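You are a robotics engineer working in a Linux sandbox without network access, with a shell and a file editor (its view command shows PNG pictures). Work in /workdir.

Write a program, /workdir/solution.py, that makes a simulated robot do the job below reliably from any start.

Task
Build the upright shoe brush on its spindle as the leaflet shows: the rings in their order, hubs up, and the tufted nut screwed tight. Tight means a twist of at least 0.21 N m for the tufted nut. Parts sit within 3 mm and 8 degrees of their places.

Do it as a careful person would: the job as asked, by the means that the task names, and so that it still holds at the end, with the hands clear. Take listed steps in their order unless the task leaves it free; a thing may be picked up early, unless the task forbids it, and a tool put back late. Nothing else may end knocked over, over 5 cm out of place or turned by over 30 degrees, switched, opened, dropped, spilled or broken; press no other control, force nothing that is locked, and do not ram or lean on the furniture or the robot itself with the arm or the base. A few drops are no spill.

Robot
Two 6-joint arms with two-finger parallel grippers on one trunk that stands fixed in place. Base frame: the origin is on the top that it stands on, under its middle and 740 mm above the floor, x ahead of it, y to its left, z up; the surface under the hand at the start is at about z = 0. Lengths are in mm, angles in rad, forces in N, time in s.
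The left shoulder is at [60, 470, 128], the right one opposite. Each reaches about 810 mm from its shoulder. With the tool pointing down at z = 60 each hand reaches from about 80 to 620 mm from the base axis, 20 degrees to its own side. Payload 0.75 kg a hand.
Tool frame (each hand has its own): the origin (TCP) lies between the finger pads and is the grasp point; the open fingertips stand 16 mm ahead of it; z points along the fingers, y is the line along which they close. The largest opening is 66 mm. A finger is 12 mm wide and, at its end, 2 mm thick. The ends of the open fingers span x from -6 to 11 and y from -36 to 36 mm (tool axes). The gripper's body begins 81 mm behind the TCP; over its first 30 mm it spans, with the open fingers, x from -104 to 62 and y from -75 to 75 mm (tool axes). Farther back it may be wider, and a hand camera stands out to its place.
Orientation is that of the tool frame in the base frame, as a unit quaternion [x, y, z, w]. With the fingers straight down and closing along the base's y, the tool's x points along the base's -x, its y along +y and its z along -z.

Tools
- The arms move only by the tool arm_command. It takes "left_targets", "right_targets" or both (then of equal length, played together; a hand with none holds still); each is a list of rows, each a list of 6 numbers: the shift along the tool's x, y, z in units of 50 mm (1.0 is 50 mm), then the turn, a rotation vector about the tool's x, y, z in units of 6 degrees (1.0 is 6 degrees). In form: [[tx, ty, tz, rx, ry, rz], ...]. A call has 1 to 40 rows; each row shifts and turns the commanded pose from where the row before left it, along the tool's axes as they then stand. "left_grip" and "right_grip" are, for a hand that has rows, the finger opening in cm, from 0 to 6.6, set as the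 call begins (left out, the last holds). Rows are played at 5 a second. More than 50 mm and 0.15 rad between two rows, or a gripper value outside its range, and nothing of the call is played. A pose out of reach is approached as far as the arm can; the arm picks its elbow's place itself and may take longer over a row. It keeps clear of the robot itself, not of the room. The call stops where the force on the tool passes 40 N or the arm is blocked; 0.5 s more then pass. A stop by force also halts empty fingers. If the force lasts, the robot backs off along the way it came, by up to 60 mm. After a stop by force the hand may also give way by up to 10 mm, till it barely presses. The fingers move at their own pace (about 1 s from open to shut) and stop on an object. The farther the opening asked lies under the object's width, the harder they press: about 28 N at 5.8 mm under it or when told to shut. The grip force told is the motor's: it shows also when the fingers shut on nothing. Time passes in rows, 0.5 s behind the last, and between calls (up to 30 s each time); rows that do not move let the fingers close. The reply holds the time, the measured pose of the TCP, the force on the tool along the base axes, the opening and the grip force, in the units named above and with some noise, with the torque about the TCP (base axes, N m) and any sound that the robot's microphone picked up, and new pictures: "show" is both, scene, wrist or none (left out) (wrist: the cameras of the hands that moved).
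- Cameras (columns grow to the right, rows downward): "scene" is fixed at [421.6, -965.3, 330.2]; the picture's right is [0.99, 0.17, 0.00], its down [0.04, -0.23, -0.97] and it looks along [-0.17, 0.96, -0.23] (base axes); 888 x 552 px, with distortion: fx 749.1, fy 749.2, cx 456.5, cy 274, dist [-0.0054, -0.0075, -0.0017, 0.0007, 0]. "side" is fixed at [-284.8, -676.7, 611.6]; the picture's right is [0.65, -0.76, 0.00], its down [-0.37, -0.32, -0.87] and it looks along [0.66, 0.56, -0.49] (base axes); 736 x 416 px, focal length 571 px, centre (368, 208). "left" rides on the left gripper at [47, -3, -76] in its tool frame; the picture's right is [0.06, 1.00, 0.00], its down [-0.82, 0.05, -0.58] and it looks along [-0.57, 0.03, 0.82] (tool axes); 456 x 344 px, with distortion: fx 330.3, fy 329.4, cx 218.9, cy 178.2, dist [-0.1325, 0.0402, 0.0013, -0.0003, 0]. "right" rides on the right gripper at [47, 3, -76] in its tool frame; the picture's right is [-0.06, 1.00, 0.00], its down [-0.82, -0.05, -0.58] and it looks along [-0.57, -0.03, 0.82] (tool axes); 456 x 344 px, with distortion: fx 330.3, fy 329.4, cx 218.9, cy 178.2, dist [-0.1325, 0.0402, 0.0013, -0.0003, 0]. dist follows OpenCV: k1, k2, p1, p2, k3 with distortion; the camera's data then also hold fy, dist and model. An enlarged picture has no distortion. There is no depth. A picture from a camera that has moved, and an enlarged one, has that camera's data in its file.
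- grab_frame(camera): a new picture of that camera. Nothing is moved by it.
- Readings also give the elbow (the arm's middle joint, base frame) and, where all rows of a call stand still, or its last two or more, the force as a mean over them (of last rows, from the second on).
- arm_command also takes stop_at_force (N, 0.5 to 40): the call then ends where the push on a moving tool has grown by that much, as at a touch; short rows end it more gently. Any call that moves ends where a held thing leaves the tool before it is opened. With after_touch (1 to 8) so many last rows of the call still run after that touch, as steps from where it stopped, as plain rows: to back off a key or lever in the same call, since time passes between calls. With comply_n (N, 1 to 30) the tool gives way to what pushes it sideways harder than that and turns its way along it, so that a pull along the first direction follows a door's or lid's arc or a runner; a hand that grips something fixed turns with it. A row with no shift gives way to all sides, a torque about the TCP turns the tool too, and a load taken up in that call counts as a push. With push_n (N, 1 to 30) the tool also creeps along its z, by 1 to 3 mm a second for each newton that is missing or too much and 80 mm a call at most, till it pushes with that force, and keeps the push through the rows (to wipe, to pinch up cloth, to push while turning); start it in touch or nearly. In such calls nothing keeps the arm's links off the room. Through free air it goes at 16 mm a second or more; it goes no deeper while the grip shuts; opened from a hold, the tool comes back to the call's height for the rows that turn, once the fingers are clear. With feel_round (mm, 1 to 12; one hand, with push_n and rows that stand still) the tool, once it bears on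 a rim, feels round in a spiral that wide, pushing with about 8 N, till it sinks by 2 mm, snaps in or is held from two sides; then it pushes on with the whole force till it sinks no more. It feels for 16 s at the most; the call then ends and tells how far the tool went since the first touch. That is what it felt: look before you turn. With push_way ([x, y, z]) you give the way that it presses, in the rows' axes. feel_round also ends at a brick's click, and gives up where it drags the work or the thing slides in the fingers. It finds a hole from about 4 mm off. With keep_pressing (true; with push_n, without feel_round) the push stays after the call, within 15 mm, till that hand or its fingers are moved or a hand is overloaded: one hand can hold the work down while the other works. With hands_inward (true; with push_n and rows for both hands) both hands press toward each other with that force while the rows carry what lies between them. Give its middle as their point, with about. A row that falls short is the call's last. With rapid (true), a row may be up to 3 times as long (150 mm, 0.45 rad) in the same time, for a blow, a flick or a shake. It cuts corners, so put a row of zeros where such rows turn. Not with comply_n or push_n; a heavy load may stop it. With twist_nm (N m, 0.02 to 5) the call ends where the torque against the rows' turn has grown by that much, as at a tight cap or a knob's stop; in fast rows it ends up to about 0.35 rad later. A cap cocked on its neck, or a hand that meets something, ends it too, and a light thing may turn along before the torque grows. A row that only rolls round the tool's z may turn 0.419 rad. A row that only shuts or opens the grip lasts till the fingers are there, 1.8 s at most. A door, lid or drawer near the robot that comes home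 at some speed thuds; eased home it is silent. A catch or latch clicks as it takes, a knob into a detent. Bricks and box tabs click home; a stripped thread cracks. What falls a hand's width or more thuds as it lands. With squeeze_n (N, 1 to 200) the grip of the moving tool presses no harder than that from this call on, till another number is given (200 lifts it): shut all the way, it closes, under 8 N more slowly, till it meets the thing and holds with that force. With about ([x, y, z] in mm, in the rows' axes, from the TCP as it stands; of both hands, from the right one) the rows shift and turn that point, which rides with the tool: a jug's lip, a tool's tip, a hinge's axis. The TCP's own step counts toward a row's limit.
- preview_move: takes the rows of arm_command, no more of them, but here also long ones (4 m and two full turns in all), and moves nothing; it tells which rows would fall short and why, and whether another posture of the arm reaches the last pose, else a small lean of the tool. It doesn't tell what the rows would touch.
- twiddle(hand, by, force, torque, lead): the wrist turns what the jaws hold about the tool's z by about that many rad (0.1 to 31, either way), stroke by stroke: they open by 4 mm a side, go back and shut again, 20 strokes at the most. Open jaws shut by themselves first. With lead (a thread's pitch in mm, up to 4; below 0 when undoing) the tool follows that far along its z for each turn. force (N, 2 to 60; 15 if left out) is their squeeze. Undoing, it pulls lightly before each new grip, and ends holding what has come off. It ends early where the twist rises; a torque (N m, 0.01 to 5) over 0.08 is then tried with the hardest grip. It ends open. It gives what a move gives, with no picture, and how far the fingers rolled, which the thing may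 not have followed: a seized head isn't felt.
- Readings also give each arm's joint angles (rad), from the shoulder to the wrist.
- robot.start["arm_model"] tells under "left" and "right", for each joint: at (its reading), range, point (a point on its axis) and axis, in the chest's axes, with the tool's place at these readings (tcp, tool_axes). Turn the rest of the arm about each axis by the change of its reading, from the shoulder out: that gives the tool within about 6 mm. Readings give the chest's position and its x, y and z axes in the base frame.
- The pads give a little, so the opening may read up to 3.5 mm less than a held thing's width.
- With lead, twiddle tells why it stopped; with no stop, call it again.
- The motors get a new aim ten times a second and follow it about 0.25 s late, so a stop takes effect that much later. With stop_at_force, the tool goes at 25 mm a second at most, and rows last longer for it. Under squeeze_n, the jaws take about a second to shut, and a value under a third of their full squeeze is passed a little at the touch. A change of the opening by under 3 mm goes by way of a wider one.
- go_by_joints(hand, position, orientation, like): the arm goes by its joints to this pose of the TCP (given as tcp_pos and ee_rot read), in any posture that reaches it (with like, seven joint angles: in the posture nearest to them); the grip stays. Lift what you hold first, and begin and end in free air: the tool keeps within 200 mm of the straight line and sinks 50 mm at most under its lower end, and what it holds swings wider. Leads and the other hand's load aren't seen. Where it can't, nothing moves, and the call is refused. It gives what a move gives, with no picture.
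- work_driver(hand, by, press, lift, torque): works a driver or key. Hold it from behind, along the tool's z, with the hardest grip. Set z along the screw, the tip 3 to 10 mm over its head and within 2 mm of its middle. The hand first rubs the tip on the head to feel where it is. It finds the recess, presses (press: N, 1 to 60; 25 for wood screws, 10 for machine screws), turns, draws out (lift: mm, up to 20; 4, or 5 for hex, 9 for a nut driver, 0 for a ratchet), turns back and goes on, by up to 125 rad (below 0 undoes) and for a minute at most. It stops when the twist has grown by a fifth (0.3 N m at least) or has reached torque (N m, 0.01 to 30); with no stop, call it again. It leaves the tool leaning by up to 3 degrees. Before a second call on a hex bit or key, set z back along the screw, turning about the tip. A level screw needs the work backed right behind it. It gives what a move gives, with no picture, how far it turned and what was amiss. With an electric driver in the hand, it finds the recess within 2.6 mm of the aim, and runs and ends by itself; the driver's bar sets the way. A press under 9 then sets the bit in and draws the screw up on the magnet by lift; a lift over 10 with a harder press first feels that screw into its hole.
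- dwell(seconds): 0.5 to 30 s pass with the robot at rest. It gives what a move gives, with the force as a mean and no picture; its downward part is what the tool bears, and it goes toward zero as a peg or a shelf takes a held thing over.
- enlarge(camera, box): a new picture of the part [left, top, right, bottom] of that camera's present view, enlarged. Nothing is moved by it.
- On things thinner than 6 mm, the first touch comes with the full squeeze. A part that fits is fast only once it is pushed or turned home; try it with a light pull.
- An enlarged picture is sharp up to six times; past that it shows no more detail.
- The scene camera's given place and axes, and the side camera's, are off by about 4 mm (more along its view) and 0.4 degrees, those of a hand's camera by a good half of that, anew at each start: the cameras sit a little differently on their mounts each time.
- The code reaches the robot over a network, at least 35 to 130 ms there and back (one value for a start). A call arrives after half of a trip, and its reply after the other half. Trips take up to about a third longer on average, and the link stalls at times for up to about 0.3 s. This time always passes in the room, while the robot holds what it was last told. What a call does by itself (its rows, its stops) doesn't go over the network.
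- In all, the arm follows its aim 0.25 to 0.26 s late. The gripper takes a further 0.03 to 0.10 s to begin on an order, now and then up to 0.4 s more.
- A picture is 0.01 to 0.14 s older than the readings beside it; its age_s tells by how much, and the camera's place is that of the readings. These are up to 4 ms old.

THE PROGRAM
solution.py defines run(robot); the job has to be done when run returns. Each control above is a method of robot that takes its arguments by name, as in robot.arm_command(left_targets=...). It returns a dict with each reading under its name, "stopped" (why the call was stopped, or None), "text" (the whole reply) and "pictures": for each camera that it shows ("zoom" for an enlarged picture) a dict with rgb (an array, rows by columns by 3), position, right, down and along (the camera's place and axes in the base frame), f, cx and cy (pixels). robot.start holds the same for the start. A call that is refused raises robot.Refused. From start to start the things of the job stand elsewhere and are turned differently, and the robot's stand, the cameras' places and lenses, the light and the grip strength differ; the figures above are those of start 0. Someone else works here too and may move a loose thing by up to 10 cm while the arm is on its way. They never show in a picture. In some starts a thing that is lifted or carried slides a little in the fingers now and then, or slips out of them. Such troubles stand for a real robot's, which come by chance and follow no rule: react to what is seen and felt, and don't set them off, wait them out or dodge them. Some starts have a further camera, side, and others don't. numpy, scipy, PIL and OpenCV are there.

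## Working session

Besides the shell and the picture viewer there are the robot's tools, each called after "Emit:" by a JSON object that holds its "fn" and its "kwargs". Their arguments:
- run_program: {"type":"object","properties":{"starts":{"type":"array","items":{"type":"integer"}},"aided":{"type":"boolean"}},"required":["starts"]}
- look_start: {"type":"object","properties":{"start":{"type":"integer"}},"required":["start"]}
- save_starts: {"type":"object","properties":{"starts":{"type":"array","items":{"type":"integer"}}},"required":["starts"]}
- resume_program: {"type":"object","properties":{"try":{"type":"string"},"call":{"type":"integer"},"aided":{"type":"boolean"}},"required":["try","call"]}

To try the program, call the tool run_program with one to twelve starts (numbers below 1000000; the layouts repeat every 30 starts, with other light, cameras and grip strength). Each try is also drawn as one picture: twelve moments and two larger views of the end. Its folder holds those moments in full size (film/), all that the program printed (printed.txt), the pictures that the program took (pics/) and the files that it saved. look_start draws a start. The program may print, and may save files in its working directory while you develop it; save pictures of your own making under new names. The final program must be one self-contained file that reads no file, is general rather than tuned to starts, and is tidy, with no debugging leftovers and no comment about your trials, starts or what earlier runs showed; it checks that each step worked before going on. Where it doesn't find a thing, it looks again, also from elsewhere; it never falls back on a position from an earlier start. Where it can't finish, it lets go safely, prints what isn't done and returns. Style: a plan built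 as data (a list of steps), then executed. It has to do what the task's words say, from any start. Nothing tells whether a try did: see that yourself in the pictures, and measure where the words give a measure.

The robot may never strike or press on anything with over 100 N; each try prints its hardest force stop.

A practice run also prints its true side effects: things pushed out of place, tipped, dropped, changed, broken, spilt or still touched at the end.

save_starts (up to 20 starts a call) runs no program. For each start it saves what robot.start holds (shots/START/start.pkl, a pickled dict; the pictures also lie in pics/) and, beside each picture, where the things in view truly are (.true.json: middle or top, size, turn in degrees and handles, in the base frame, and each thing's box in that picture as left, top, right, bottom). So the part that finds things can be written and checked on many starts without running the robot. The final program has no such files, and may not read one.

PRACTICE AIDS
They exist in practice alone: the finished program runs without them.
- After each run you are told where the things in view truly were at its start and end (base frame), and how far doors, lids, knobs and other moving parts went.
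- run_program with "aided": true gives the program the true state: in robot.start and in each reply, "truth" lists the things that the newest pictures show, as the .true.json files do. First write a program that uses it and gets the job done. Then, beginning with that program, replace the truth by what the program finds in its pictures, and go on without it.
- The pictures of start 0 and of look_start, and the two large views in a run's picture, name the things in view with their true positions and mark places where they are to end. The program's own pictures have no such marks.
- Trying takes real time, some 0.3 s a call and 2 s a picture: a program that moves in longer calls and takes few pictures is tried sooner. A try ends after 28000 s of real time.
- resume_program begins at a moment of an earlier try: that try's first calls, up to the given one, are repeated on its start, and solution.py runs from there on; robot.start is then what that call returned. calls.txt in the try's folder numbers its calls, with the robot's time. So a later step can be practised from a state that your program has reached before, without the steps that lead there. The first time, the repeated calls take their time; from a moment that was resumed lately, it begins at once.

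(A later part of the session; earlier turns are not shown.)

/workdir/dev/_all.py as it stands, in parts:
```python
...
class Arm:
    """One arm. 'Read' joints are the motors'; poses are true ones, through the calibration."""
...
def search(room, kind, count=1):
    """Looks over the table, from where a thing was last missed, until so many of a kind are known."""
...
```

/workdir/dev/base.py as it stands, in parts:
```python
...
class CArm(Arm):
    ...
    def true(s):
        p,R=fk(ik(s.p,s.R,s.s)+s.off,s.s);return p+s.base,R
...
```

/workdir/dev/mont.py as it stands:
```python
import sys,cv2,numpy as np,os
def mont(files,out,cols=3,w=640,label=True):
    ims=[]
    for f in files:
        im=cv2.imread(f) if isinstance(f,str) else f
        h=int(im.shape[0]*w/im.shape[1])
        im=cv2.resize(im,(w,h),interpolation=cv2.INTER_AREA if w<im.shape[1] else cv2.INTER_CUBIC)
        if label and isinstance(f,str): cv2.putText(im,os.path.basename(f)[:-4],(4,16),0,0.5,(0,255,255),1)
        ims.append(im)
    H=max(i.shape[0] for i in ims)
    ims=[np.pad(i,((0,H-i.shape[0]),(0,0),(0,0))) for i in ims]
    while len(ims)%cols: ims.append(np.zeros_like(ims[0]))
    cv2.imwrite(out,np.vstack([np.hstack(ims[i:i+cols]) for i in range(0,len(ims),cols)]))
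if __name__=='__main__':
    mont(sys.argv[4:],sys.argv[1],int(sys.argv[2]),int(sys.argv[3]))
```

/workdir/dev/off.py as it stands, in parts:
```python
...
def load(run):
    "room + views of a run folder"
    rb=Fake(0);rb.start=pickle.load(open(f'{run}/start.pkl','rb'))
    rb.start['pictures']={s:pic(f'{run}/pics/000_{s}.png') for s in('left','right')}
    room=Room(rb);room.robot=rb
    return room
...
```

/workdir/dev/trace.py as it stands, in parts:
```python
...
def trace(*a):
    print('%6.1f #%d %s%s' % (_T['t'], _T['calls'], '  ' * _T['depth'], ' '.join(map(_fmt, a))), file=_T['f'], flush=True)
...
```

```bash
cd /workdir && sed -n '/===== start the tufted/,$p' runs/025_start11/trace.txt | cut -c1-190 | grep -v '^\S* *\S* *#[0-9]* *step' | head -230
```

```text
  57.5 #35 ===== start the tufted nut 10
  57.5 #35 >inspect_part  left <tufted nut [233.8  15.5]> (315 0)
  61.8 #37   fit inspect_part f003 sup 0.69 d [ 0.2 -0.4  1.6] turn [ -0.    0.  -13.4] at [234.   15.1   1.6]
  61.8 #37 >pick  left <tufted nut [234.6  14.9]> (316.64 0)
  61.8 #37   >inspect_part  left <tufted nut [234.6  14.9]> (316.64 0)
  63.2 #39     fit inspect_part f004 sup 0.66 d [ 0.17 -0.34  0.72] turn [ -0.    0.  -12.9] at [234.8  14.6   0.7]
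  67.4 #43       truth 9:((233,9,16),-148,0)
  67.4 #43   grip 0 w 28.30 N 22.10 tw -0.03 [235.7  13.1   5.3]
  69.1 #44       truth 9:((232,9,58),-148,1)
  69.1 #44   glide [234.7  13.1  50. ] miss [-2.3  0.6 -2. ] F [ 1.1 -1.1 -4.9] w 28.60
  69.1 #45   fit look_at_load f005 sup 0.65 d [-0.4 -0.9 -1.5] turn [ 0.   -0.   -0.11] at [233.1  13.3  43.7]
  78.0 #46     truth 9:((310,108,263),153,3)
  79.8 #47     truth 9:((340,127,244),-170,1)
  81.7 #48     truth 9:((358,84,223),-170,1)
  81.7 #48 glide [360.8  90.  217.4] miss [-0.58  0.6  -0.09] F [-8.7 11.8 -7.5] w 28.60
  81.7 #49 fit look_at_load f006 sup 0.70 d [ 0.1 -0.  -3.1] turn [ 0.   -0.   -0.02] at [359.8  90.5 206.9]
  81.7 #49 fit find_tip f006 sup 0.56 d [-0.11  0.38  0.  ] turn [ 0.    0.   -0.02] at [370.   70.7   0. ]
  83.0 #50     truth 9:((371,68,220),-170,1)
  83.9 #51     truth 9:((367,63,218),-171,1)
  84.8 #52     truth 9:((373,69,222),-171,1)
  85.7 #53     truth 9:((368,66,225),-171,1)
  86.6 #54     truth 9:((373,68,222),-171,1)
  87.5 #55     truth 9:((369,63,219),-171,1)
  88.3 #56     truth 9:((373,68,219),-171,1)
  89.2 #57     truth 9:((368,64,221),-171,1)
  90.2 #58     truth 9:((368,65,212),-171,0)
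  95.0 #59     truth 0:((363,65,100),-97,0) 9:((364,65,211),-139,1)
  95.0 #59 roll 329.69 w 28.60 N 21.70 tw 0.09 [366.8  70.8 205.6]
  95.0 #59 ===== screw the tufted nut tight 9
  95.0 #59 >take_nut  left
  96.0 #60       truth 0:((363,66,100),-97,0) 9:((363,66,211),-140,0)
  96.0 #60   grip 47.30 w 47.50 N 0.20 tw 0.16 [367.3  69.8 207.9]
  99.7 #61   roll -329.12 w 47.50 N 0.10 tw -0.08 [367.2  67.5 208.4]
  99.7 #62   fit look_at_nut f007 sup 0.63 d [-5.5  2.2 -0.4] turn [-0.   0.  -4.3] at [364.7  72.5 195. ]
 104.8 #67       truth 9:((363,66,211),-139,0)
 104.8 #67   grip 0 w 28.60 N 22.00 tw -0.11 [365.9  71.3 201.8]
 108.4 #68     truth 0:((358,67,100),-105,1) 9:((358,66,210),-110,1)
 108.4 #68 roll 331.44 w 28.60 N 21.30 tw 0.06 [362.3  71.2 201.6]
 108.4 #68 >take_nut  left
 109.5 #69       truth 0:((357,68,100),-105,0) 9:((357,68,210),-109,0)
 109.5 #69   grip 47.30 w 47.50 N 0.20 tw 0.12 [363.2  70.2 202. ]
 113.1 #70   roll -329.75 w 47.50 N 0.10 tw -0.09 [362.3  68.3 204.9]
 113.1 #71   fit look_at_nut f008 sup 0.55 d [-5.7  2.1 -0. ] turn [-0.   0.  -3.3] at [359.   74.5 194.2]
 121.8 #80   grip 0 w 28.60 N 22.00 tw 0.09 [360.8  72.6 200.7]
 125.4 #81     truth 0:((351,68,100),-114,0) 9:((352,68,209),-81,0)
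 125.4 #81 roll 332.92 w 28.60 N 22.20 tw 0.13 [355.9  73.2 200.6]
 125.4 #81 >take_nut  left
 126.5 #82       truth 0:((350,69,100),-114,0) 9:((350,69,208),-82,0)
 126.5 #82   grip 47.30 w 47.50 N 0.00 tw 0.12 [357.   71.1 200.4]
 130.1 #83   roll -329.58 w 47.50 N 0.00 tw -0.09 [355.2  70.8 202.3]
 130.1 #84   fit look_at_nut f009 sup 0.50 d [-6.6  0.8  0.1] turn [-0.  -0.   5.1] at [352.4  75.3 193.2]
 139.0 #93       truth 9:((350,69,208),-81,0)
 139.0 #93   grip 0 w 29.10 N 21.90 tw -0.08 [353.4  72.9 199.4]
 143.2 #94     truth 0:((349,68,100),-116,0) 9:((349,68,207),-29,0)
 143.2 #94 roll 311.46 w 28.80 N 22.00 tw 0.12 [353.8  73.2 199.2]
 143.2 #94 >take_nut  left
 144.5 #95   grip 47.30 w 46.90 N 0.00 tw 0.11 [353.1  73.8 199.3]
 148.1 #96   roll -329.22 w 46.90 N 0.00 tw -0.07 [351.6  72.3 200. ]
 148.1 #97   fit look_at_nut f010 sup 0.61 d [-1.4 -0.8  0. ] turn [-0.   0.  14.1] at [351.   74.5 192. ]
 155.0 #104   grip 0 w 28.60 N 21.80 tw -0.08 [352.3  72.3 198.8]
 159.4 #105     truth 0:((346,68,100),-118,0) 9:((346,68,206),10,0)
 159.4 #105 roll 320.95 w 28.40 N 21.70 tw 0.14 [350.9  72.5 198. ]
 159.4 #105 >take_nut  left
 160.6 #106       truth 9:((346,68,206),9,0)
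 160.6 #106   grip 47.30 w 47.50 N 0.00 tw 0.07 [351.   72.3 198.3]
 164.3 #107   roll -329.71 w 47.50 N 0.00 tw -0.11 [349.5  70.8 200. ]
 164.3 #108   fit look_at_nut f011 sup 0.45 d [-2.7 -1.2  1. ] turn [-0.   0.  -5.5] at [348.3  73.3 191.9]
 167.6 #111   grip 0 w 28.60 N 22.20 tw -0.07 [349.8  72.1 198.1]
 168.4 #112     truth 9:((346,67,206),0,0)
 168.4 #112 roll 10 w 28.60 N 22.10 tw 0.13 [349.6  72.  198.1]
 168.4 #112 twist 1631.25 0.01 [0.13] 28.60
 169.2 #113     truth 9:((346,68,206),-10,0)
 169.2 #113 roll 10 w 28.60 N 22.30 tw 0.11 [349.1  71.9 198.1]
 169.2 #113 twist 1641.11 -0.01 [0.11] 28.60
 170.1 #114     truth 9:((346,68,206),-20,0)
 170.1 #114 roll 10 w 28.60 N 22.20 tw 0.16 [348.9  72.  198. ]
 170.1 #114 twist 1651.07 0.04 [0.16] 28.60
 171.0 #115     truth 0:((346,68,100),-119,0) 9:((346,68,206),-30,0)
 171.0 #115 roll 10 w 28.60 N 22.00 tw 0.13 [348.5  72.1 198. ]
 171.0 #115 twist 1661.09 0.01 [0.13] 28.60
 172.1 #116     truth 0:((346,67,100),-119,0) 9:((346,67,206),-40,0)
 172.1 #116 roll 10 w 28.60 N 21.90 tw 0.17 [348.2  72.  197.9]
 172.1 #116 twist 1671.32 0.04 [0.17] 28.60
 172.9 #117     truth 9:((346,67,206),-50,0)
 172.9 #117 roll 10 w 28.60 N 22.50 tw 0.10 [347.8  72.2 197.9]
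 172.9 #117 twist 1681.22 -0.03 [0.1] 28.60
 173.8 #118     truth 9:((346,67,206),-60,0)
 173.8 #118 roll 10 w 28.60 N 22.30 tw 0.15 [347.6  72.5 197.9]
 173.8 #118 twist 1690.96 0.02 [0.15] 28.60
 174.6 #119     truth 9:((346,67,206),-70,0)
 174.6 #119 roll 10 w 28.60 N 22.10 tw 0.15 [347.3  72.7 197.8]
 174.6 #119 twist 1700.92 0.02 [0.15] 28.60
 175.5 #120     truth 9:((346,67,206),-80,0)
 175.5 #120 roll 10 w 28.60 N 22.30 tw 0.14 [347.1  73.1 197.8]
 175.5 #120 twist 1711.26 0.01 [0.14] 28.60
 176.3 #121     truth 0:((346,68,100),-119,0) 9:((346,68,206),-90,0)
 176.3 #121 roll 10 w 28.60 N 21.40 tw 0.11 [346.7  73.5 197.9]
 176.3 #121 twist 1721.11 -0.02 [0.11] 28.60
 177.2 #122     truth 9:((346,68,206),-100,0)
 177.2 #122 roll 10 w 28.60 N 22.60 tw 0.12 [346.5  74.  198. ]
 177.2 #122 twist 1731.00 -0.00 [0.12] 28.60
 178.0 #123     truth 9:((345,69,206),-110,0)
 178.0 #123 roll 10 w 28.60 N 22.60 tw 0.12 [345.7  75.1 198.3]
 178.0 #123 twist 1741.07 -0.01 [0.12] 28.60
 178.8 #124     truth 9:((345,69,206),-120,0)
 178.8 #124 roll 10 w 28.60 N 21.50 tw 0.17 [345.8  75.4 198.2]
 178.8 #124 twist 1751.22 0.05 [0.17] 28.60
 179.9 #125     truth 9:((345,69,206),-130,0)
 179.9 #125 roll 10 w 28.60 N 21.80 tw 0.14 [346.   75.7 198.1]
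 179.9 #125 twist 1761.37 0.01 [0.14] 28.60
 180.8 #126     truth 0:((345,68,100),-119,1) 9:((345,69,206),-140,1)
 180.8 #126 roll 10 w 28.60 N 21.80 tw 0.14 [345.8  76.4 198.3]
 180.8 #126 twist 1771.37 0.01 [0.14] 28.60
 181.6 #127     truth 0:((345,68,100),-119,0) 9:((345,68,206),-150,1)
 181.6 #127 roll 10 w 28.60 N 21.90 tw 0.14 [346.1  76.4 198.2]
 181.6 #127 twist 1781.21 0.01 [0.14] 28.60
 182.5 #128     truth 9:((345,68,206),-160,0)
 182.5 #128 roll 10 w 28.60 N 21.60 tw 0.16 [346.4  76.6 198.1]
 182.5 #128 twist 1791.28 0.03 [0.16] 28.60
 183.5 #129     truth 9:((345,68,206),-170,0)
 183.5 #129 roll 10 w 28.60 N 22.60 tw 0.13 [346.6  76.1 197.8]
 183.5 #129 twist 1801.07 -0.01 [0.13] 28.60
 184.4 #130     truth 9:((345,68,206),180,0)
 184.4 #130 roll 10 w 28.60 N 22.20 tw 0.15 [346.8  76.4 197.8]
 184.4 #130 twist 1811.20 0.02 [0.15] 28.60
 185.2 #131     truth 9:((345,68,206),170,0)
 185.2 #131 roll 10 w 28.60 N 22.10 tw 0.09 [346.7  76.6 197.9]
 185.2 #131 twist 1821.05 -0.04 [0.09] 28.60
 186.1 #132     truth 0:((343,67,100),-122,0) 9:((343,68,206),159,0)
 186.1 #132 roll 10 w 28.60 N 22.00 tw 0.14 [345.6  76.5 198. ]
 186.1 #132 twist 1831.46 0.01 [0.14] 28.60
 186.9 #133     truth 0:((341,67,100),-124,0) 9:((341,67,206),149,0)
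 186.9 #133 roll 10 w 28.60 N 22.20 tw 0.12 [344.2  75.7 197.6]
 186.9 #133 twist 1841.09 -0.02 [0.12] 28.60
 187.9 #134     truth 9:((341,67,206),139,0)
 187.9 #134 roll 10 w 28.60 N 21.70 tw 0.13 [344.5  75.5 197.6]
 187.9 #134 twist 1851.30 0.00 [0.13] 28.60
 188.7 #135     truth 9:((341,67,205),129,0)
 188.7 #135 roll 10 w 28.60 N 22.00 tw 0.13 [344.8  75.3 197.6]
 188.7 #135 twist 1860.98 0.00 [0.13] 28.60
 189.6 #136     truth 9:((341,67,205),119,0)
 189.6 #136 roll 10 w 28.60 N 22.10 tw 0.08 [345.2  75.2 197.6]
 189.6 #136 twist 1871.06 -0.05 [0.08] 28.60
 190.4 #137     truth 9:((341,67,205),109,0)
 190.4 #137 roll 10 w 28.60 N 21.70 tw 0.12 [345.3  74.8 197.3]
 190.4 #137 twist 1881.11 -0.01 [0.12] 28.60
 191.3 #138     truth 9:((341,67,205),99,0)
 191.3 #138 roll 10 w 28.60 N 22.80 tw 0.09 [345.5  74.4 197.3]
 191.3 #138 twist 1891.37 -0.04 [0.09] 28.60
 192.2 #139     truth 9:((341,67,205),89,0)
 192.2 #139 roll 10 w 28.60 N 22.10 tw 0.13 [345.7  74.  197.3]
 192.2 #139 twist 1901.26 0.00 [0.13] 28.60
 193.1 #140     truth 9:((341,67,205),79,0)
 193.1 #140 roll 10 w 28.60 N 21.60 tw 0.11 [345.8  73.6 197.3]
 193.1 #140 twist 1911.40 -0.02 [0.11] 28.60
 193.9 #141     truth 9:((341,67,205),69,0)
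 193.9 #141 roll 10 w 28.60 N 22.10 tw 0.12 [345.9  73.2 197.5]
 193.9 #141 twist 1921.04 -0.01 [0.12] 28.60
 194.8 #142     truth 9:((341,67,205),59,0)
 194.8 #142 roll 10 w 28.60 N 21.90 tw 0.16 [345.9  72.8 197.5]
 194.8 #142 twist 1931.24 0.03 [0.16] 28.60
 195.6 #143     truth 9:((341,67,205),49,0)
 195.6 #143 roll 10 w 28.60 N 22.20 tw 0.10 [345.9  72.4 197.5]
 195.6 #143 twist 1941.06 -0.03 [0.1] 28.60
 196.4 #144     truth 9:((341,67,205),39,0)
 196.4 #144 roll 10 w 28.60 N 22.20 tw 0.14 [345.7  72.  197.5]
 196.4 #144 twist 1951.23 0.02 [0.14] 28.60
 196.4 #144 >take_nut  left
 197.5 #145   grip 47.30 w 47.50 N 0.00 tw 0.05 [346.1  71.6 198.3]
 201.2 #146   roll -327.85 w 47.50 N 0.00 tw -0.04 [345.8  68.8 198.5]
 201.2 #147   fit look_at_nut f012 sup 0.60 d [-5.6 -0.1  0.2] turn [-0.   0.  -5.7] at [342.6  73.5 189.9]
 209.8 #156   grip 0 w 28.40 N 21.30 tw -0.13 [344.4  71.7 195.9]
 210.7 #157     truth 9:((341,67,205),30,0)
 210.7 #157 roll 10 w 28.40 N 21.90 tw 0.14 [344.1  71.5 195.8]
 210.7 #157 twist 1960.64 0.01 [0.14] 28.40
 211.5 #158     truth 9:((341,67,205),20,0)
 211.5 #158 roll 10 w 28.40 N 22.00 tw 0.11 [343.6  71.5 195.8]
 211.5 #158 twist 1970.59 -0.02 [0.11] 28.40
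 212.4 #159     truth 9:((341,67,205),10,0)
 212.4 #159 roll 10 w 28.40 N 22.20 tw 0.09 [343.3  71.6 195.8]
 212.4 #159 twist 1980.46 -0.04 [0.09] 28.40
 213.2 #160     truth 0:((341,67,100),-125,0) 9:((341,67,205),0,0)
 213.2 #160 roll 10 w 28.40 N 21.90 tw 0.15 [342.9  71.5 195.8]
 213.2 #160 twist 1990.57 0.02 [0.15] 28.40
 214.1 #161     truth 9:((341,67,205),-10,0)
 214.1 #161 roll 10 w 28.40 N 22.10 tw 0.12 [342.5  71.6 195.8]
 214.1 #161 twist 2000.63 -0.01 [0.12] 28.40
 215.0 #162     truth 9:((341,67,205),-20,0)
 215.0 #162 roll 10 w 28.40 N 22.20 tw 0.16 [342.1  71.7 195.7]
 215.0 #162 twist 2010.77 0.03 [0.16] 28.40
 215.8 #163     truth 9:((340,67,205),-30,0)
 215.8 #163 roll 10 w 28.60 N 21.60 tw 0.12 [341.7  71.9 195.8]
 215.8 #163 twist 2020.50 -0.01 [0.12] 28.60
 216.6 #164     truth 0:((340,67,100),-125,0) 9:((340,68,205),-40,0)
 216.6 #164 roll 10 w 28.60 N 21.70 tw 0.16 [341.2  72.5 195.8]
 216.6 #164 twist 2030.69 0.03 [0.16] 28.60
 217.5 #165     truth 9:((340,68,205),-50,0)
 217.5 #165 roll 10 w 28.60 N 21.90 tw 0.14 [340.8  73.  196. ]
 217.5 #165 twist 2040.52 0.01 [0.14] 28.60
 218.3 #166     truth 9:((340,68,205),-60,0)
 218.3 #166 roll 10 w 28.60 N 22.40 tw 0.13 [340.3  73.5 196.1]
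 218.3 #166 twist 2050.73 0.00 [0.13] 28.60
 219.2 #167     truth 9:((339,68,205),-70,0)
 219.2 #167 roll 10 w 28.60 N 22.60 tw 0.12 [339.8  73.9 195.9]
 219.2 #167 twist 2060.72 -0.00 [0.12] 28.60
 220.0 #168     truth 0:((339,67,100),-125,0) 9:((339,68,205),-80,0)
 220.0 #168 roll 10 w 28.60 N 22.30 tw 0.17 [339.3  74.3 195.9]
 220.0 #168 twist 2070.55 0.04 [0.17] 28.60
 220.9 #169     truth 0:((339,67,100),-126,1) 9:((339,68,205),-90,1)
 220.9 #169 roll 10 w 28.60 N 22.00 tw 0.15 [339.3  75.1 196.2]
 220.9 #169 twist 2080.83 0.02 [0.15] 28.60
 221.7 #170     truth 0:((339,68,100),-126,1) 9:((338,69,205),-100,1)
 221.7 #170 roll 10 w 28.60 N 21.50 tw 0.17 [338.7  75.8 196.2]
 221.7 #170 twist 2090.69 0.04 [0.17] 28.60
 222.7 #171     truth 9:((338,69,205),-111,1)
 222.7 #171 roll 10 w 28.60 N 21.70 tw 0.15 [338.8  76.2 196.3]
 222.7 #171 twist 2100.75 0.02 [0.15] 28.60
 223.6 #172     truth 9:((338,69,205),-121,1)
 223.6 #172 roll 10 w 28.60 N 22.10 tw 0.11 [339.1  76.5 196.1]
 223.6 #172 twist 2110.93 -0.02 [0.11] 28.60
 224.4 #173     truth 0:((339,67,100),-126,1) 9:((338,69,205),-131,1)
 224.4 #173 roll 10 w 28.60 N 22.50 tw 0.12 [339.4  76.7 196.1]
 224.4 #173 twist 2120.59 -0.01 [0.12] 28.60
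 225.3 #174     truth 9:((338,69,205),-141,1)
 225.3 #174 roll 10 w 28.60 N 22.10 tw 0.12 [339.8  76.7 195.9]
 225.3 #174 twist 2130.82 -0.01 [0.12] 28.60
 226.1 #175     truth 0:((336,66,100),-129,0) 9:((336,67,205),-151,1)
 226.1 #175 roll 10 w 28.60 N 22.30 tw 0.15 [338.5  75.7 195.8]
 226.1 #175 twist 2140.81 0.02 [0.15] 28.60
 227.1 #176     truth 9:((336,67,205),-161,0)
```

```bash
cd /workdir && cat > dev/nutsum.py <<'E'
import re,sys
for d in sys.argv[1:]:
    print('##',d)
    L=open(d+'/trace.txt').read().split('===== start the tufted')[1].split('\n')
    sp=None;nut=None;out=[]
    for l in L:
        m=re.search(r'truth.* 0:(\S+)',l) or re.search(r'truth 0:(\S+)',l)
        if m: sp=m.group(1)
        m=re.search(r' 9:(\S+)',l)
        if m: nut=m.group(1)
        if 'SETBACK' in l: print(l[:140])
        if re.search(r'grip 0 ',l) or re.search(r'roll 3\d\d',l): print(re.sub(r'\s+',' ',l)[:90],sp,nut)
        if 'look_at_nut' in l or 'find_tip' in l: print('      ',re.sub(r'\s+',' ',l)[:130])
        m=re.search(r'twist (\S+) (\S+)',l)
        if m and 'took' not in l and float(m.group(2))>0.065: print('   ',re.sub(r'\s+',' ',l)[:80],sp,nut)
E
python dev/nutsum.py runs/025_start11 runs/025_start4 | cut -c1-150 | sed -n '14,200p'
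```

```text
        148.1 #97 fit look_at_nut f010 sup 0.61 d [-1.4 -0.8 0. ] turn [-0. 0. 14.1] at [351. 74.5 192. ]
 155.0 #104 grip 0 w 28.60 N 21.80 tw -0.08 [352.3 72.3 198.8] ((349,68,100),-116,0) ((349,68,207),-29,0)
 159.4 #105 roll 320.95 w 28.40 N 21.70 tw 0.14 [350.9 72.5 198. ] ((346,68,100),-118,0) ((346,68,206),10,0)
        164.3 #108 fit look_at_nut f011 sup 0.45 d [-2.7 -1.2 1. ] turn [-0. 0. -5.5] at [348.3 73.3 191.9]
 167.6 #111 grip 0 w 28.60 N 22.20 tw -0.07 [349.8 72.1 198.1] ((346,68,100),-118,0) ((346,68,206),9,0)
        201.2 #147 fit look_at_nut f012 sup 0.60 d [-5.6 -0.1 0.2] turn [-0. 0. -5.7] at [342.6 73.5 189.9]
 209.8 #156 grip 0 w 28.40 N 21.30 tw -0.13 [344.4 71.7 195.9] ((341,67,100),-124,0) ((341,67,205),39,0)
     233.3 #183 twist 2190.27 0.16 [0.29 0.28 0.29 0.29] 28.40 ((334,67,100),-133,0) ((334,67,204),160,0)
     236.8 #187 twist 2192.96 0.20 [0.35 0.34 0.29 0.33] 28.40 ((334,67,100),-133,0) ((334,67,204),157,0)
     240.2 #191 twist 2195.77 0.24 [0.43 0.36 0.37 0.33] 28.40 ((334,67,100),-133,0) ((334,67,204),154,0)
     243.6 #195 twist 2198.15 0.24 [0.44 0.37 0.38 0.31] 28.40 ((334,67,100),-133,0) ((334,67,204),152,0)
     247.1 #199 twist 2201.09 0.19 [0.4 0.35 0.3 0.24] 28.40 ((333,67,100),-134,0) ((333,67,204),149,0)
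     250.5 #203 twist 2204.11 0.26 [0.41 0.38 0.41 0.38] 28.40 ((334,68,100),-134,0) ((334,68,204),146,0)
     253.9 #207 twist 2206.82 0.16 [0.43 0.36 0.18 0.19] 28.60 ((335,68,100),-135,0) ((335,68,204),144,0)
     257.3 #211 twist 2209.23 0.36 [0.53 0.54 0.46 0.42] 28.60 ((336,69,100),-137,0) ((336,69,204),142,0)
        261.6 #214 fit look_at_nut f013 sup 0.46 d [-4.9 1.6 0.3] turn [-0. 0. 6.7] at [337.7 75.1 189.3]
## runs/025_start4
 66.1 #43 grip 0 w 28.40 N 20.60 tw -0.14 [423. 85.4 6.8] None None
        76.8 #48 fit find_tip f006 sup 0.43 d [-0.06 -0.1 0. ] turn [ 0. 0. -0.01] at [315.5 56.5 0. ]
  95.6 #61     !SETBACK the tufted nut is not where it was seen
 118.5 #77 grip 0 w 28.40 N 20.50 tw 0.03 [248.3 118.2 6.4] None ((241,115,16),45,0)
        131.9 #83 fit find_tip f016 sup 0.61 d [0.01 0.27 0. ] turn [ 0. 0. -0.02] at [315.1 57.2 0. ]
 141.4 #91 roll 329.83 w 28.40 N 21.00 tw 0.14 [316.2 55.3 201.7] ((309,53,100),-84,0) ((309,53,211),33,0)
        146.1 #94 fit look_at_nut f017 sup 0.51 d [-0.71 0.08 -0.96] turn [ 0. -0. 17.5] at [314.4 57. 194.4]
 149.1 #97 grip 0 w 28.40 N 21.10 tw -0.14 [315.9 53.4 202.1] ((309,53,100),-84,0) ((309,53,211),33,0)
 153.4 #98 roll 330.71 w 28.40 N 21.00 tw 0.14 [312.5 54.8 201.1] ((305,53,100),-90,0) ((305,53,210),63,0)
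        158.0 #101 fit look_at_nut f018 sup 0.62 d [-4.5 0.8 -0.9] turn [ 0. -0. -11.7] at [310. 57.6 193.3]
 164.1 #108 grip 0 w 28.40 N 21.00 tw -0.09 [311. 54.6 200.6] ((305,53,100),-90,0) ((305,53,210),63,0)
 168.8 #109 roll 332.08 w 28.40 N 20.70 tw 0.13 [307.1 55.7 200. ] ((300,54,100),-96,0) ((300,54,209),91,0)
        173.5 #112 fit look_at_nut f019 sup 0.55 d [-5.4 1.1 -0.8] turn [ 0. -0. 16.7] at [304.6 58.4 192.2]
 176.4 #115 grip 0 w 28.40 N 21.40 tw -0.11 [305.9 55.4 199.7] ((300,54,100),-96,0) ((300,54,208),91,0)
 181.1 #116 roll 330.62 w 28.40 N 21.30 tw 0.13 [302.7 56.9 198.6] ((295,55,100),-101,0) ((295,55,207),122,0)
        185.7 #119 fit look_at_nut f020 sup 0.60 d [-4.2 1.5 -1. ] turn [ 0. -0. -12.5] at [300.5 59.7 190.9]
 193.4 #128 grip 0 w 28.40 N 20.70 tw 0.01 [301.4 56.7 198.5] ((295,55,100),-101,0) ((295,55,207),121,0)
 197.0 #129 roll 332.13 w 28.40 N 21.10 tw 0.08 [299.5 57.9 197.7] ((292,56,100),-105,0) ((292,56,206),151,0)
        201.8 #132 fit look_at_nut f021 sup 0.61 d [-3.6 0.6 -0.9] turn [ 0. -0. -14.] at [297. 60.1 189.8]
 204.7 #135 grip 0 w 28.40 N 20.60 tw -0.16 [298.3 57.1 197.7] ((292,56,100),-105,0) ((292,56,206),151,0)
        235.4 #171 fit look_at_nut f022 sup 0.63 d [-5.1 -0.7 -0.9] turn [ 0. -0. -13.1] at [292. 59.2 188.7]
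 238.3 #174 grip 0 w 28.40 N 20.40 tw -0.16 [293.2 56. 196.3] ((287,55,100),-110,0) ((287,55,205),-179,0)
     257.2 #198 twist 2179.48 0.15 [0.35 0.31 0.28 0.25] 28.40 ((281,54,100),-115,0) ((281,54,204),-18,0)
     260.3 #202 twist 2182.16 0.18 [0.37 0.36 0.29 0.29] 28.40 ((281,54,100),-116,0) ((281,54,204),-20,0)
     263.3 #206 twist 2184.55 0.20 [0.38 0.39 0.31 0.28] 28.40 ((281,54,100),-116,0) ((281,54,204),-22,0)
     266.4 #210 twist 2187.37 0.19 [0.41 0.31 0.32 0.32] 28.40 ((281,54,100),-116,0) ((281,54,204),-24,0)
     269.5 #214 twist 2189.88 0.20 [0.44 0.35 0.32 0.26] 28.40 ((281,54,100),-116,0) ((281,54,204),-26,0)
     272.6 #218 twist 2192.72 0.17 [0.44 0.4 0.23 0.2 ] 28.40 ((281,54,100),-116,0) ((281,54,204),-29,0)
     275.6 #222 twist 2195.23 0.28 [0.44 0.47 0.38 0.4 ] 28.40 ((281,54,100),-116,0) ((281,54,204),-30,0)
     278.7 #226 twist 2198.06 0.23 [0.44 0.38 0.34 0.34] 28.80 ((281,54,100),-116,0) ((281,54,204),-30,0)
     281.8 #230 twist 2200.95 0.25 [0.44 0.42 0.39 0.34] 29.20 ((281,54,100),-116,0) ((281,54,204),-30,0)
     284.9 #234 twist 2204.03 0.15 [0.38 0.38 0.3 0.13] 29.20 ((281,54,100),-116,0) ((281,54,204),-30,0)
        288.6 #237 fit look_at_nut f023 sup 0.54 d [-5.6 -0.4 -1.2] turn [ 0. -0. -14.2] at [286.4 58.6 187.8]
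```

```bash
cd /workdir && grep -h "fit find_tip" runs/025_start*/trace.txt | cut -c1-120; ls runs/025_start*/f*look_at_load* | tr '\n' ' '; grep -n "inspect_part\|SETBACK" runs/025_start2/trace.txt | cut -c1-150; python - <<'E'
import json
t=json.load(open('/workdir/shots/0/pics/000_scene.true.json'))
for x in t['things'][2:3]+t['things'][9:10]: print(x)
E
```

```text
  81.7 #49 fit find_tip f006 sup 0.56 d [-0.11  0.38  0.  ] turn [ 0.    0.   -0.02] at [370.   70.7   0. ]
  77.2 #48 fit find_tip f006 sup 0.60 d [-0.42  0.09 -0.  ] turn [-0.  0.  0.] at [263.5  57.3  -0. ]
 126.6 #85 fit find_tip f012 sup 0.68 d [0.52 0.33 0.  ] turn [-0.    0.   -0.05] at [241.6  -3.8   0. ]
 104.6 #69 fit find_tip f009 sup 0.78 d [-0.17 -0.1   0.  ] turn [-0.    0.   -0.04] at [  84.1 -158.6    0. ]
  76.8 #48 fit find_tip f006 sup 0.43 d [-0.06 -0.1   0.  ] turn [ 0.    0.   -0.01] at [315.5  56.5   0. ]
 131.9 #83 fit find_tip f016 sup 0.61 d [0.01 0.27 0.  ] turn [ 0.    0.   -0.02] at [315.1  57.2   0. ]
runs/025_start11/f005_look_at_load_45.jpg runs/025_start11/f006_look_at_load_49.jpg runs/025_start13/f005_look_at_load_45.jpg runs/025_start13/f006_look_at_load_48.jpg runs/025_start2/f008_look_at_load_63.jpg runs/025_start2/f009_look_at_load_65.jpg runs/025_start2/f011_look_at_load_82.jpg runs/025_start2/f012_look_at_load_85.jpg runs/025_start27/f005_look_at_load_50.jpg runs/025_start27/f006_look_at_load_52.jpg runs/025_start27/f008_look_at_load_65.jpg runs/025_start27/f009_look_at_load_69.jpg runs/025_start4/f005_look_at_load_45.jpg runs/025_start4/f006_look_at_load_48.jpg runs/025_start4/f007_look_at_load_51.jpg runs/025_start4/f015_look_at_load_79.jpg runs/025_start4/f016_look_at_load_83.jpg 11:  51.9 #35   >inspect_part  left <tufted nut [414.5 207.5]> (135 28)
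12:  58.3 #38     fit inspect_part f003 sup 0.55 d [0.2 1.7 0.3] turn [ 0.  -0.   7.5] at [414.7 209.2   0.3]
15:  62.8 #40     >inspect_part  left <tufted nut [414.5 208.7]> (127.50 28)
16:  66.8 #42       fit inspect_part f004 sup 0.43 d [-0.07 -0.17  0.37] turn [ -0.   -0.  -11.3] at [414.4 208.6   0.4]
17:  66.8 #42     !SETBACK the tufted nut is not turned as it was seen
28:  83.1 #51     >inspect_part  left <tufted nut [413.6 208.1]> (138.75 28)
29:  87.3 #53       fit inspect_part f007 sup 0.41 d [-0.01  0.07 -0.16] turn [  0.   0. -15.] at [413.6 208.2  -0.2]
49: 104.9 #69   >inspect_part  right <tufted nut [118.8 100.3]> (345 0)
50: 112.7 #72     fit inspect_part f010 sup 0.60 d [-0.7 -1.7 -0.2] turn [ -0.    0.  -11.7] at [118.1  98.7  -0.2]
{'name': 'stiff brush ring', 'centre': [311.0, -259.0, 12.0], 'size': [54.0, 54.0, 23.0], 'yaw': 21.0, 'tilt': 0, 'foot_top_z': [0.0, 23.0], 'box': [437, 397, 491, 434]}
{'name': 'tufted nut', 'centre': [322.0, -83.0, 16.0], 'size': [30.0, 30.0, 31.0], 'yaw': 88.0, 'tilt': 0, 'foot_top_z': [0.0, 31.0], 'box': [483, 339, 507, 368]}
```

```bash
cd /workdir && python dev/mont.py view/a.png 3 456 runs/025_start4/f006*.jpg runs/025_start11/f006*.jpg runs/025_start2/f004*.jpg runs/025_start11/f003*.jpg runs/025_start11/f011*.jpg runs/025_start2/f007*.jpg
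```

```text
(no output)
```

View /workdir/view/a.png

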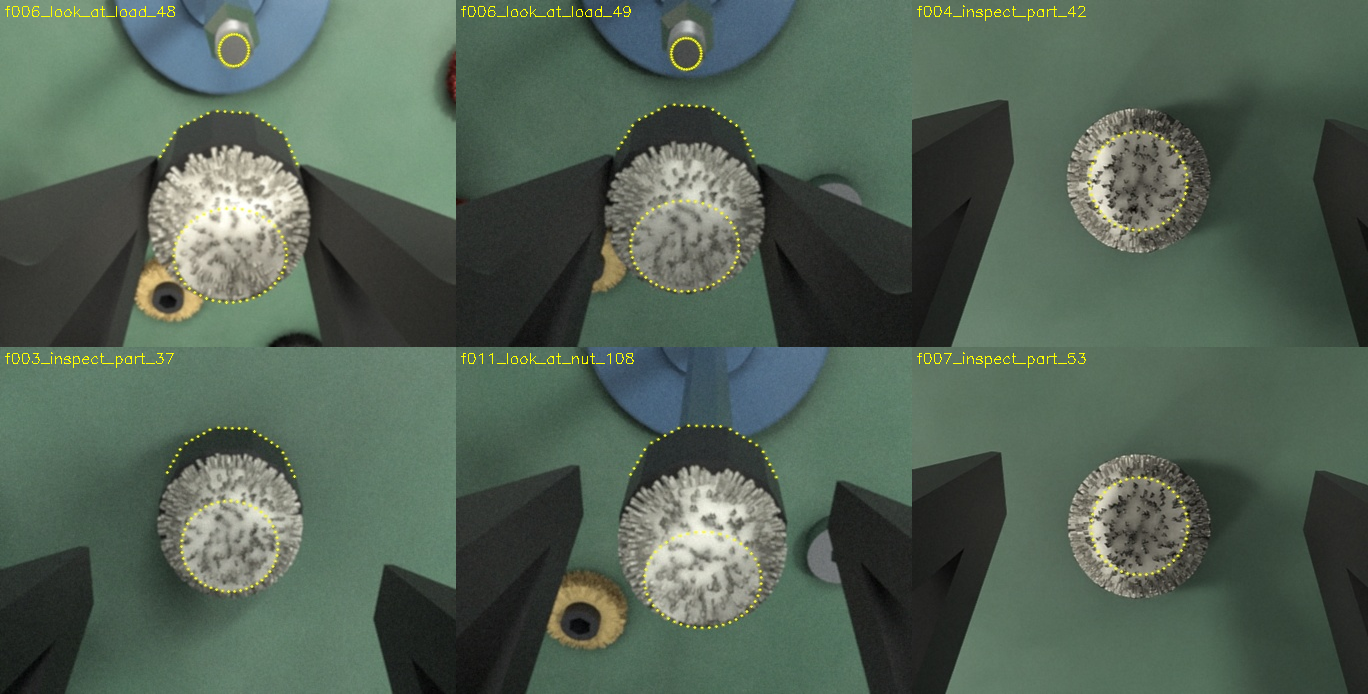

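```bash
cd /workdir && python dev/nutsum.py runs/025_start2 runs/025_start13 runs/025_start27 | grep "twist\|##" | cut -c1-150; for s in 2 13 27 4 11; do grep " twist " runs/025_start$s/trace.txt | awk '{printf "%s ", $5}' | rev | cut -c1-110 | rev; echo; done
```

```text
## runs/025_start2
     249.2 #199 twist 2156.94 0.18 [0.35 0.36 0.33 0.29] 28.60 ((244,-11,100),-154,0) ((244,-11,204),12,0)
     252.3 #203 twist 2159.73 0.20 [0.34 0.41 0.36 0.3 ] 28.60 ((244,-11,100),-154,0) ((244,-11,204),9,0)
     255.6 #207 twist 2162.49 0.28 [0.46 0.41 0.43 0.42] 28.60 ((244,-13,100),-156,0) ((244,-13,204),6,0)
     258.9 #211 twist 2165.47 0.25 [0.42 0.42 0.36 0.39] 28.60 ((244,-13,100),-156,0) ((244,-13,204),3,0)
     262.1 #215 twist 2168.19 0.17 [0.4 0.36 0.27 0.23] 28.60 ((243,-13,100),-157,0) ((243,-13,204),0,0)
     265.2 #219 twist 2170.65 0.10 [0.25 0.24 0.25 0.25] 28.60 ((242,-13,100),-158,0) ((242,-13,204),-2,0)
     268.3 #223 twist 2173.11 0.21 [0.5 0.4 0.3 0.25] 28.60 ((241,-13,100),-159,0) ((241,-13,204),-5,0)
     271.4 #227 twist 2175.31 0.39 [0.65 0.5 0.54 0.46] 28.60 ((241,-13,100),-160,0) ((241,-13,204),-6,0)
## runs/025_start13
     197.8 #152 twist 2157.99 0.13 [0.31 0.25 0.27 0.24] 28.10 ((257,58,100),-114,0) ((257,58,204),-130,0)
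     201.0 #156 twist 2160.91 0.17 [0.35 0.32 0.31 0.28] 28.10 ((256,58,100),-115,0) ((256,58,204),-133,0)
     204.3 #160 twist 2163.66 0.19 [0.39 0.32 0.32 0.33] 28.10 ((256,58,100),-115,0) ((256,58,204),-136,0)
     207.4 #164 twist 2166.63 0.23 [0.4 0.37 0.37 0.36] 28.10 ((256,58,100),-115,0) ((256,58,204),-139,0)
     210.7 #168 twist 2169.07 0.21 [0.44 0.38 0.33 0.28] 28.10 ((256,58,100),-115,0) ((256,58,204),-141,0)
     213.9 #172 twist 2172.12 0.25 [0.42 0.42 0.37 0.35] 28.10 ((256,58,100),-115,0) ((256,58,204),-144,0)
     217.1 #176 twist 2174.96 0.22 [0.44 0.4 0.35 0.27] 28.10 ((256,58,100),-115,0) ((256,58,204),-147,0)
     220.3 #180 twist 2177.18 0.36 [0.57 0.5 0.48 0.46] 28.40 ((256,58,100),-115,0) ((256,58,204),-148,0)
## runs/025_start27
     212.5 #167 twist 2136.22 0.07 [0.23 0.19 0.22 0.18] 27.90 ((87,-157,100),-18,0) ((87,-157,204),134,0)
     215.5 #171 twist 2145.88 0.17 [0.33 0.34 0.26 0.26] 27.90 ((88,-157,100),-18,0) ((87,-157,204),124,0)
     218.5 #175 twist 2148.26 0.21 [0.35 0.33 0.37 0.32] 27.90 ((87,-157,100),-18,0) ((87,-157,204),122,0)
     221.6 #179 twist 2151.51 0.12 [0.35 0.22 0.25 0.21] 27.90 ((88,-158,100),-18,0) ((88,-158,204),119,0)
     224.6 #183 twist 2154.05 0.25 [0.43 0.42 0.38 0.33] 27.90 ((88,-158,100),-18,0) ((88,-158,204),116,0)
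     227.7 #187 twist 2156.80 0.26 [0.41 0.4 0.38 0.4 ] 27.90 ((88,-158,100),-18,0) ((88,-158,204),113,0)
     230.7 #191 twist 2159.44 0.39 [0.63 0.58 0.48 0.42] 28.20 ((88,-158,100),-19,0) ((88,-158,204),112,0)




bash: rev: command not found
bash: rev: command not found
bash: rev: command not found
bash: rev: command not found
bash: rev: command not found
bash: rev: command not found
bash: rev: command not found
bash: rev: command not found
bash: rev: command not found
bash: rev: command not found
```

```bash
cd /workdir && grep -h "fit view_from_aside" runs/02[345]_start*/trace.txt | awk '{for(i=1;i<=NF;i++) if($i=="sup") print $(i+1)}' | paste - - | sort -n | awk 'NR<=14{printf "%s/%s  ", $1,$2} END{print NR}'; grep -h "fit view_from_aside" runs/02[345]_start*/trace.txt | awk '{for(i=1;i<=NF;i++) if($i=="sup") print $(i+1)}' | paste - - | sort -k2 -n | awk 'NR<=14{printf "%s/%s  ", $1,$2} END{print NR}'; for w in inspect_part view_from_above look_at_nut; do grep -h "fit $w" runs/02[345]_start*/trace.txt | awk '{for(i=1;i<=NF;i++) if($i=="sup") print $(i+1)}' | sort -n | head -16 | tr '\n' ' '; echo $w; done
```

```text
0.07/0.09  0.10/0.09  0.11/0.25  0.30/0.99  0.32/0.98  0.34/0.98  0.35/0.98  0.36/0.99  0.37/0.98  0.38/0.99  0.39/0.98  0.39/0.98  0.39/0.99  0.40/0.88  148
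0.07/0.09  0.10/0.09  0.11/0.25  0.50/0.57  0.54/0.76  0.54/0.77  0.55/0.78  0.62/0.79  0.75/0.79  0.60/0.80  0.50/0.81  0.52/0.81  0.58/0.81  0.60/0.81  148
0.05 0.07 0.07 0.08 0.41 0.43 0.46 0.53 0.55 0.55 0.56 0.58 0.60 0.60 0.61 0.62 inspect_part
0.11 0.13 0.48 0.49 0.62 0.63 0.64 0.64 0.65 0.66 0.66 0.69 0.69 0.70 0.70 0.70 view_from_above
0.45 0.46 0.46 0.47 0.49 0.49 0.50 0.50 0.51 0.51 0.51 0.51 0.52 0.54 0.54 0.55 look_at_nut
```

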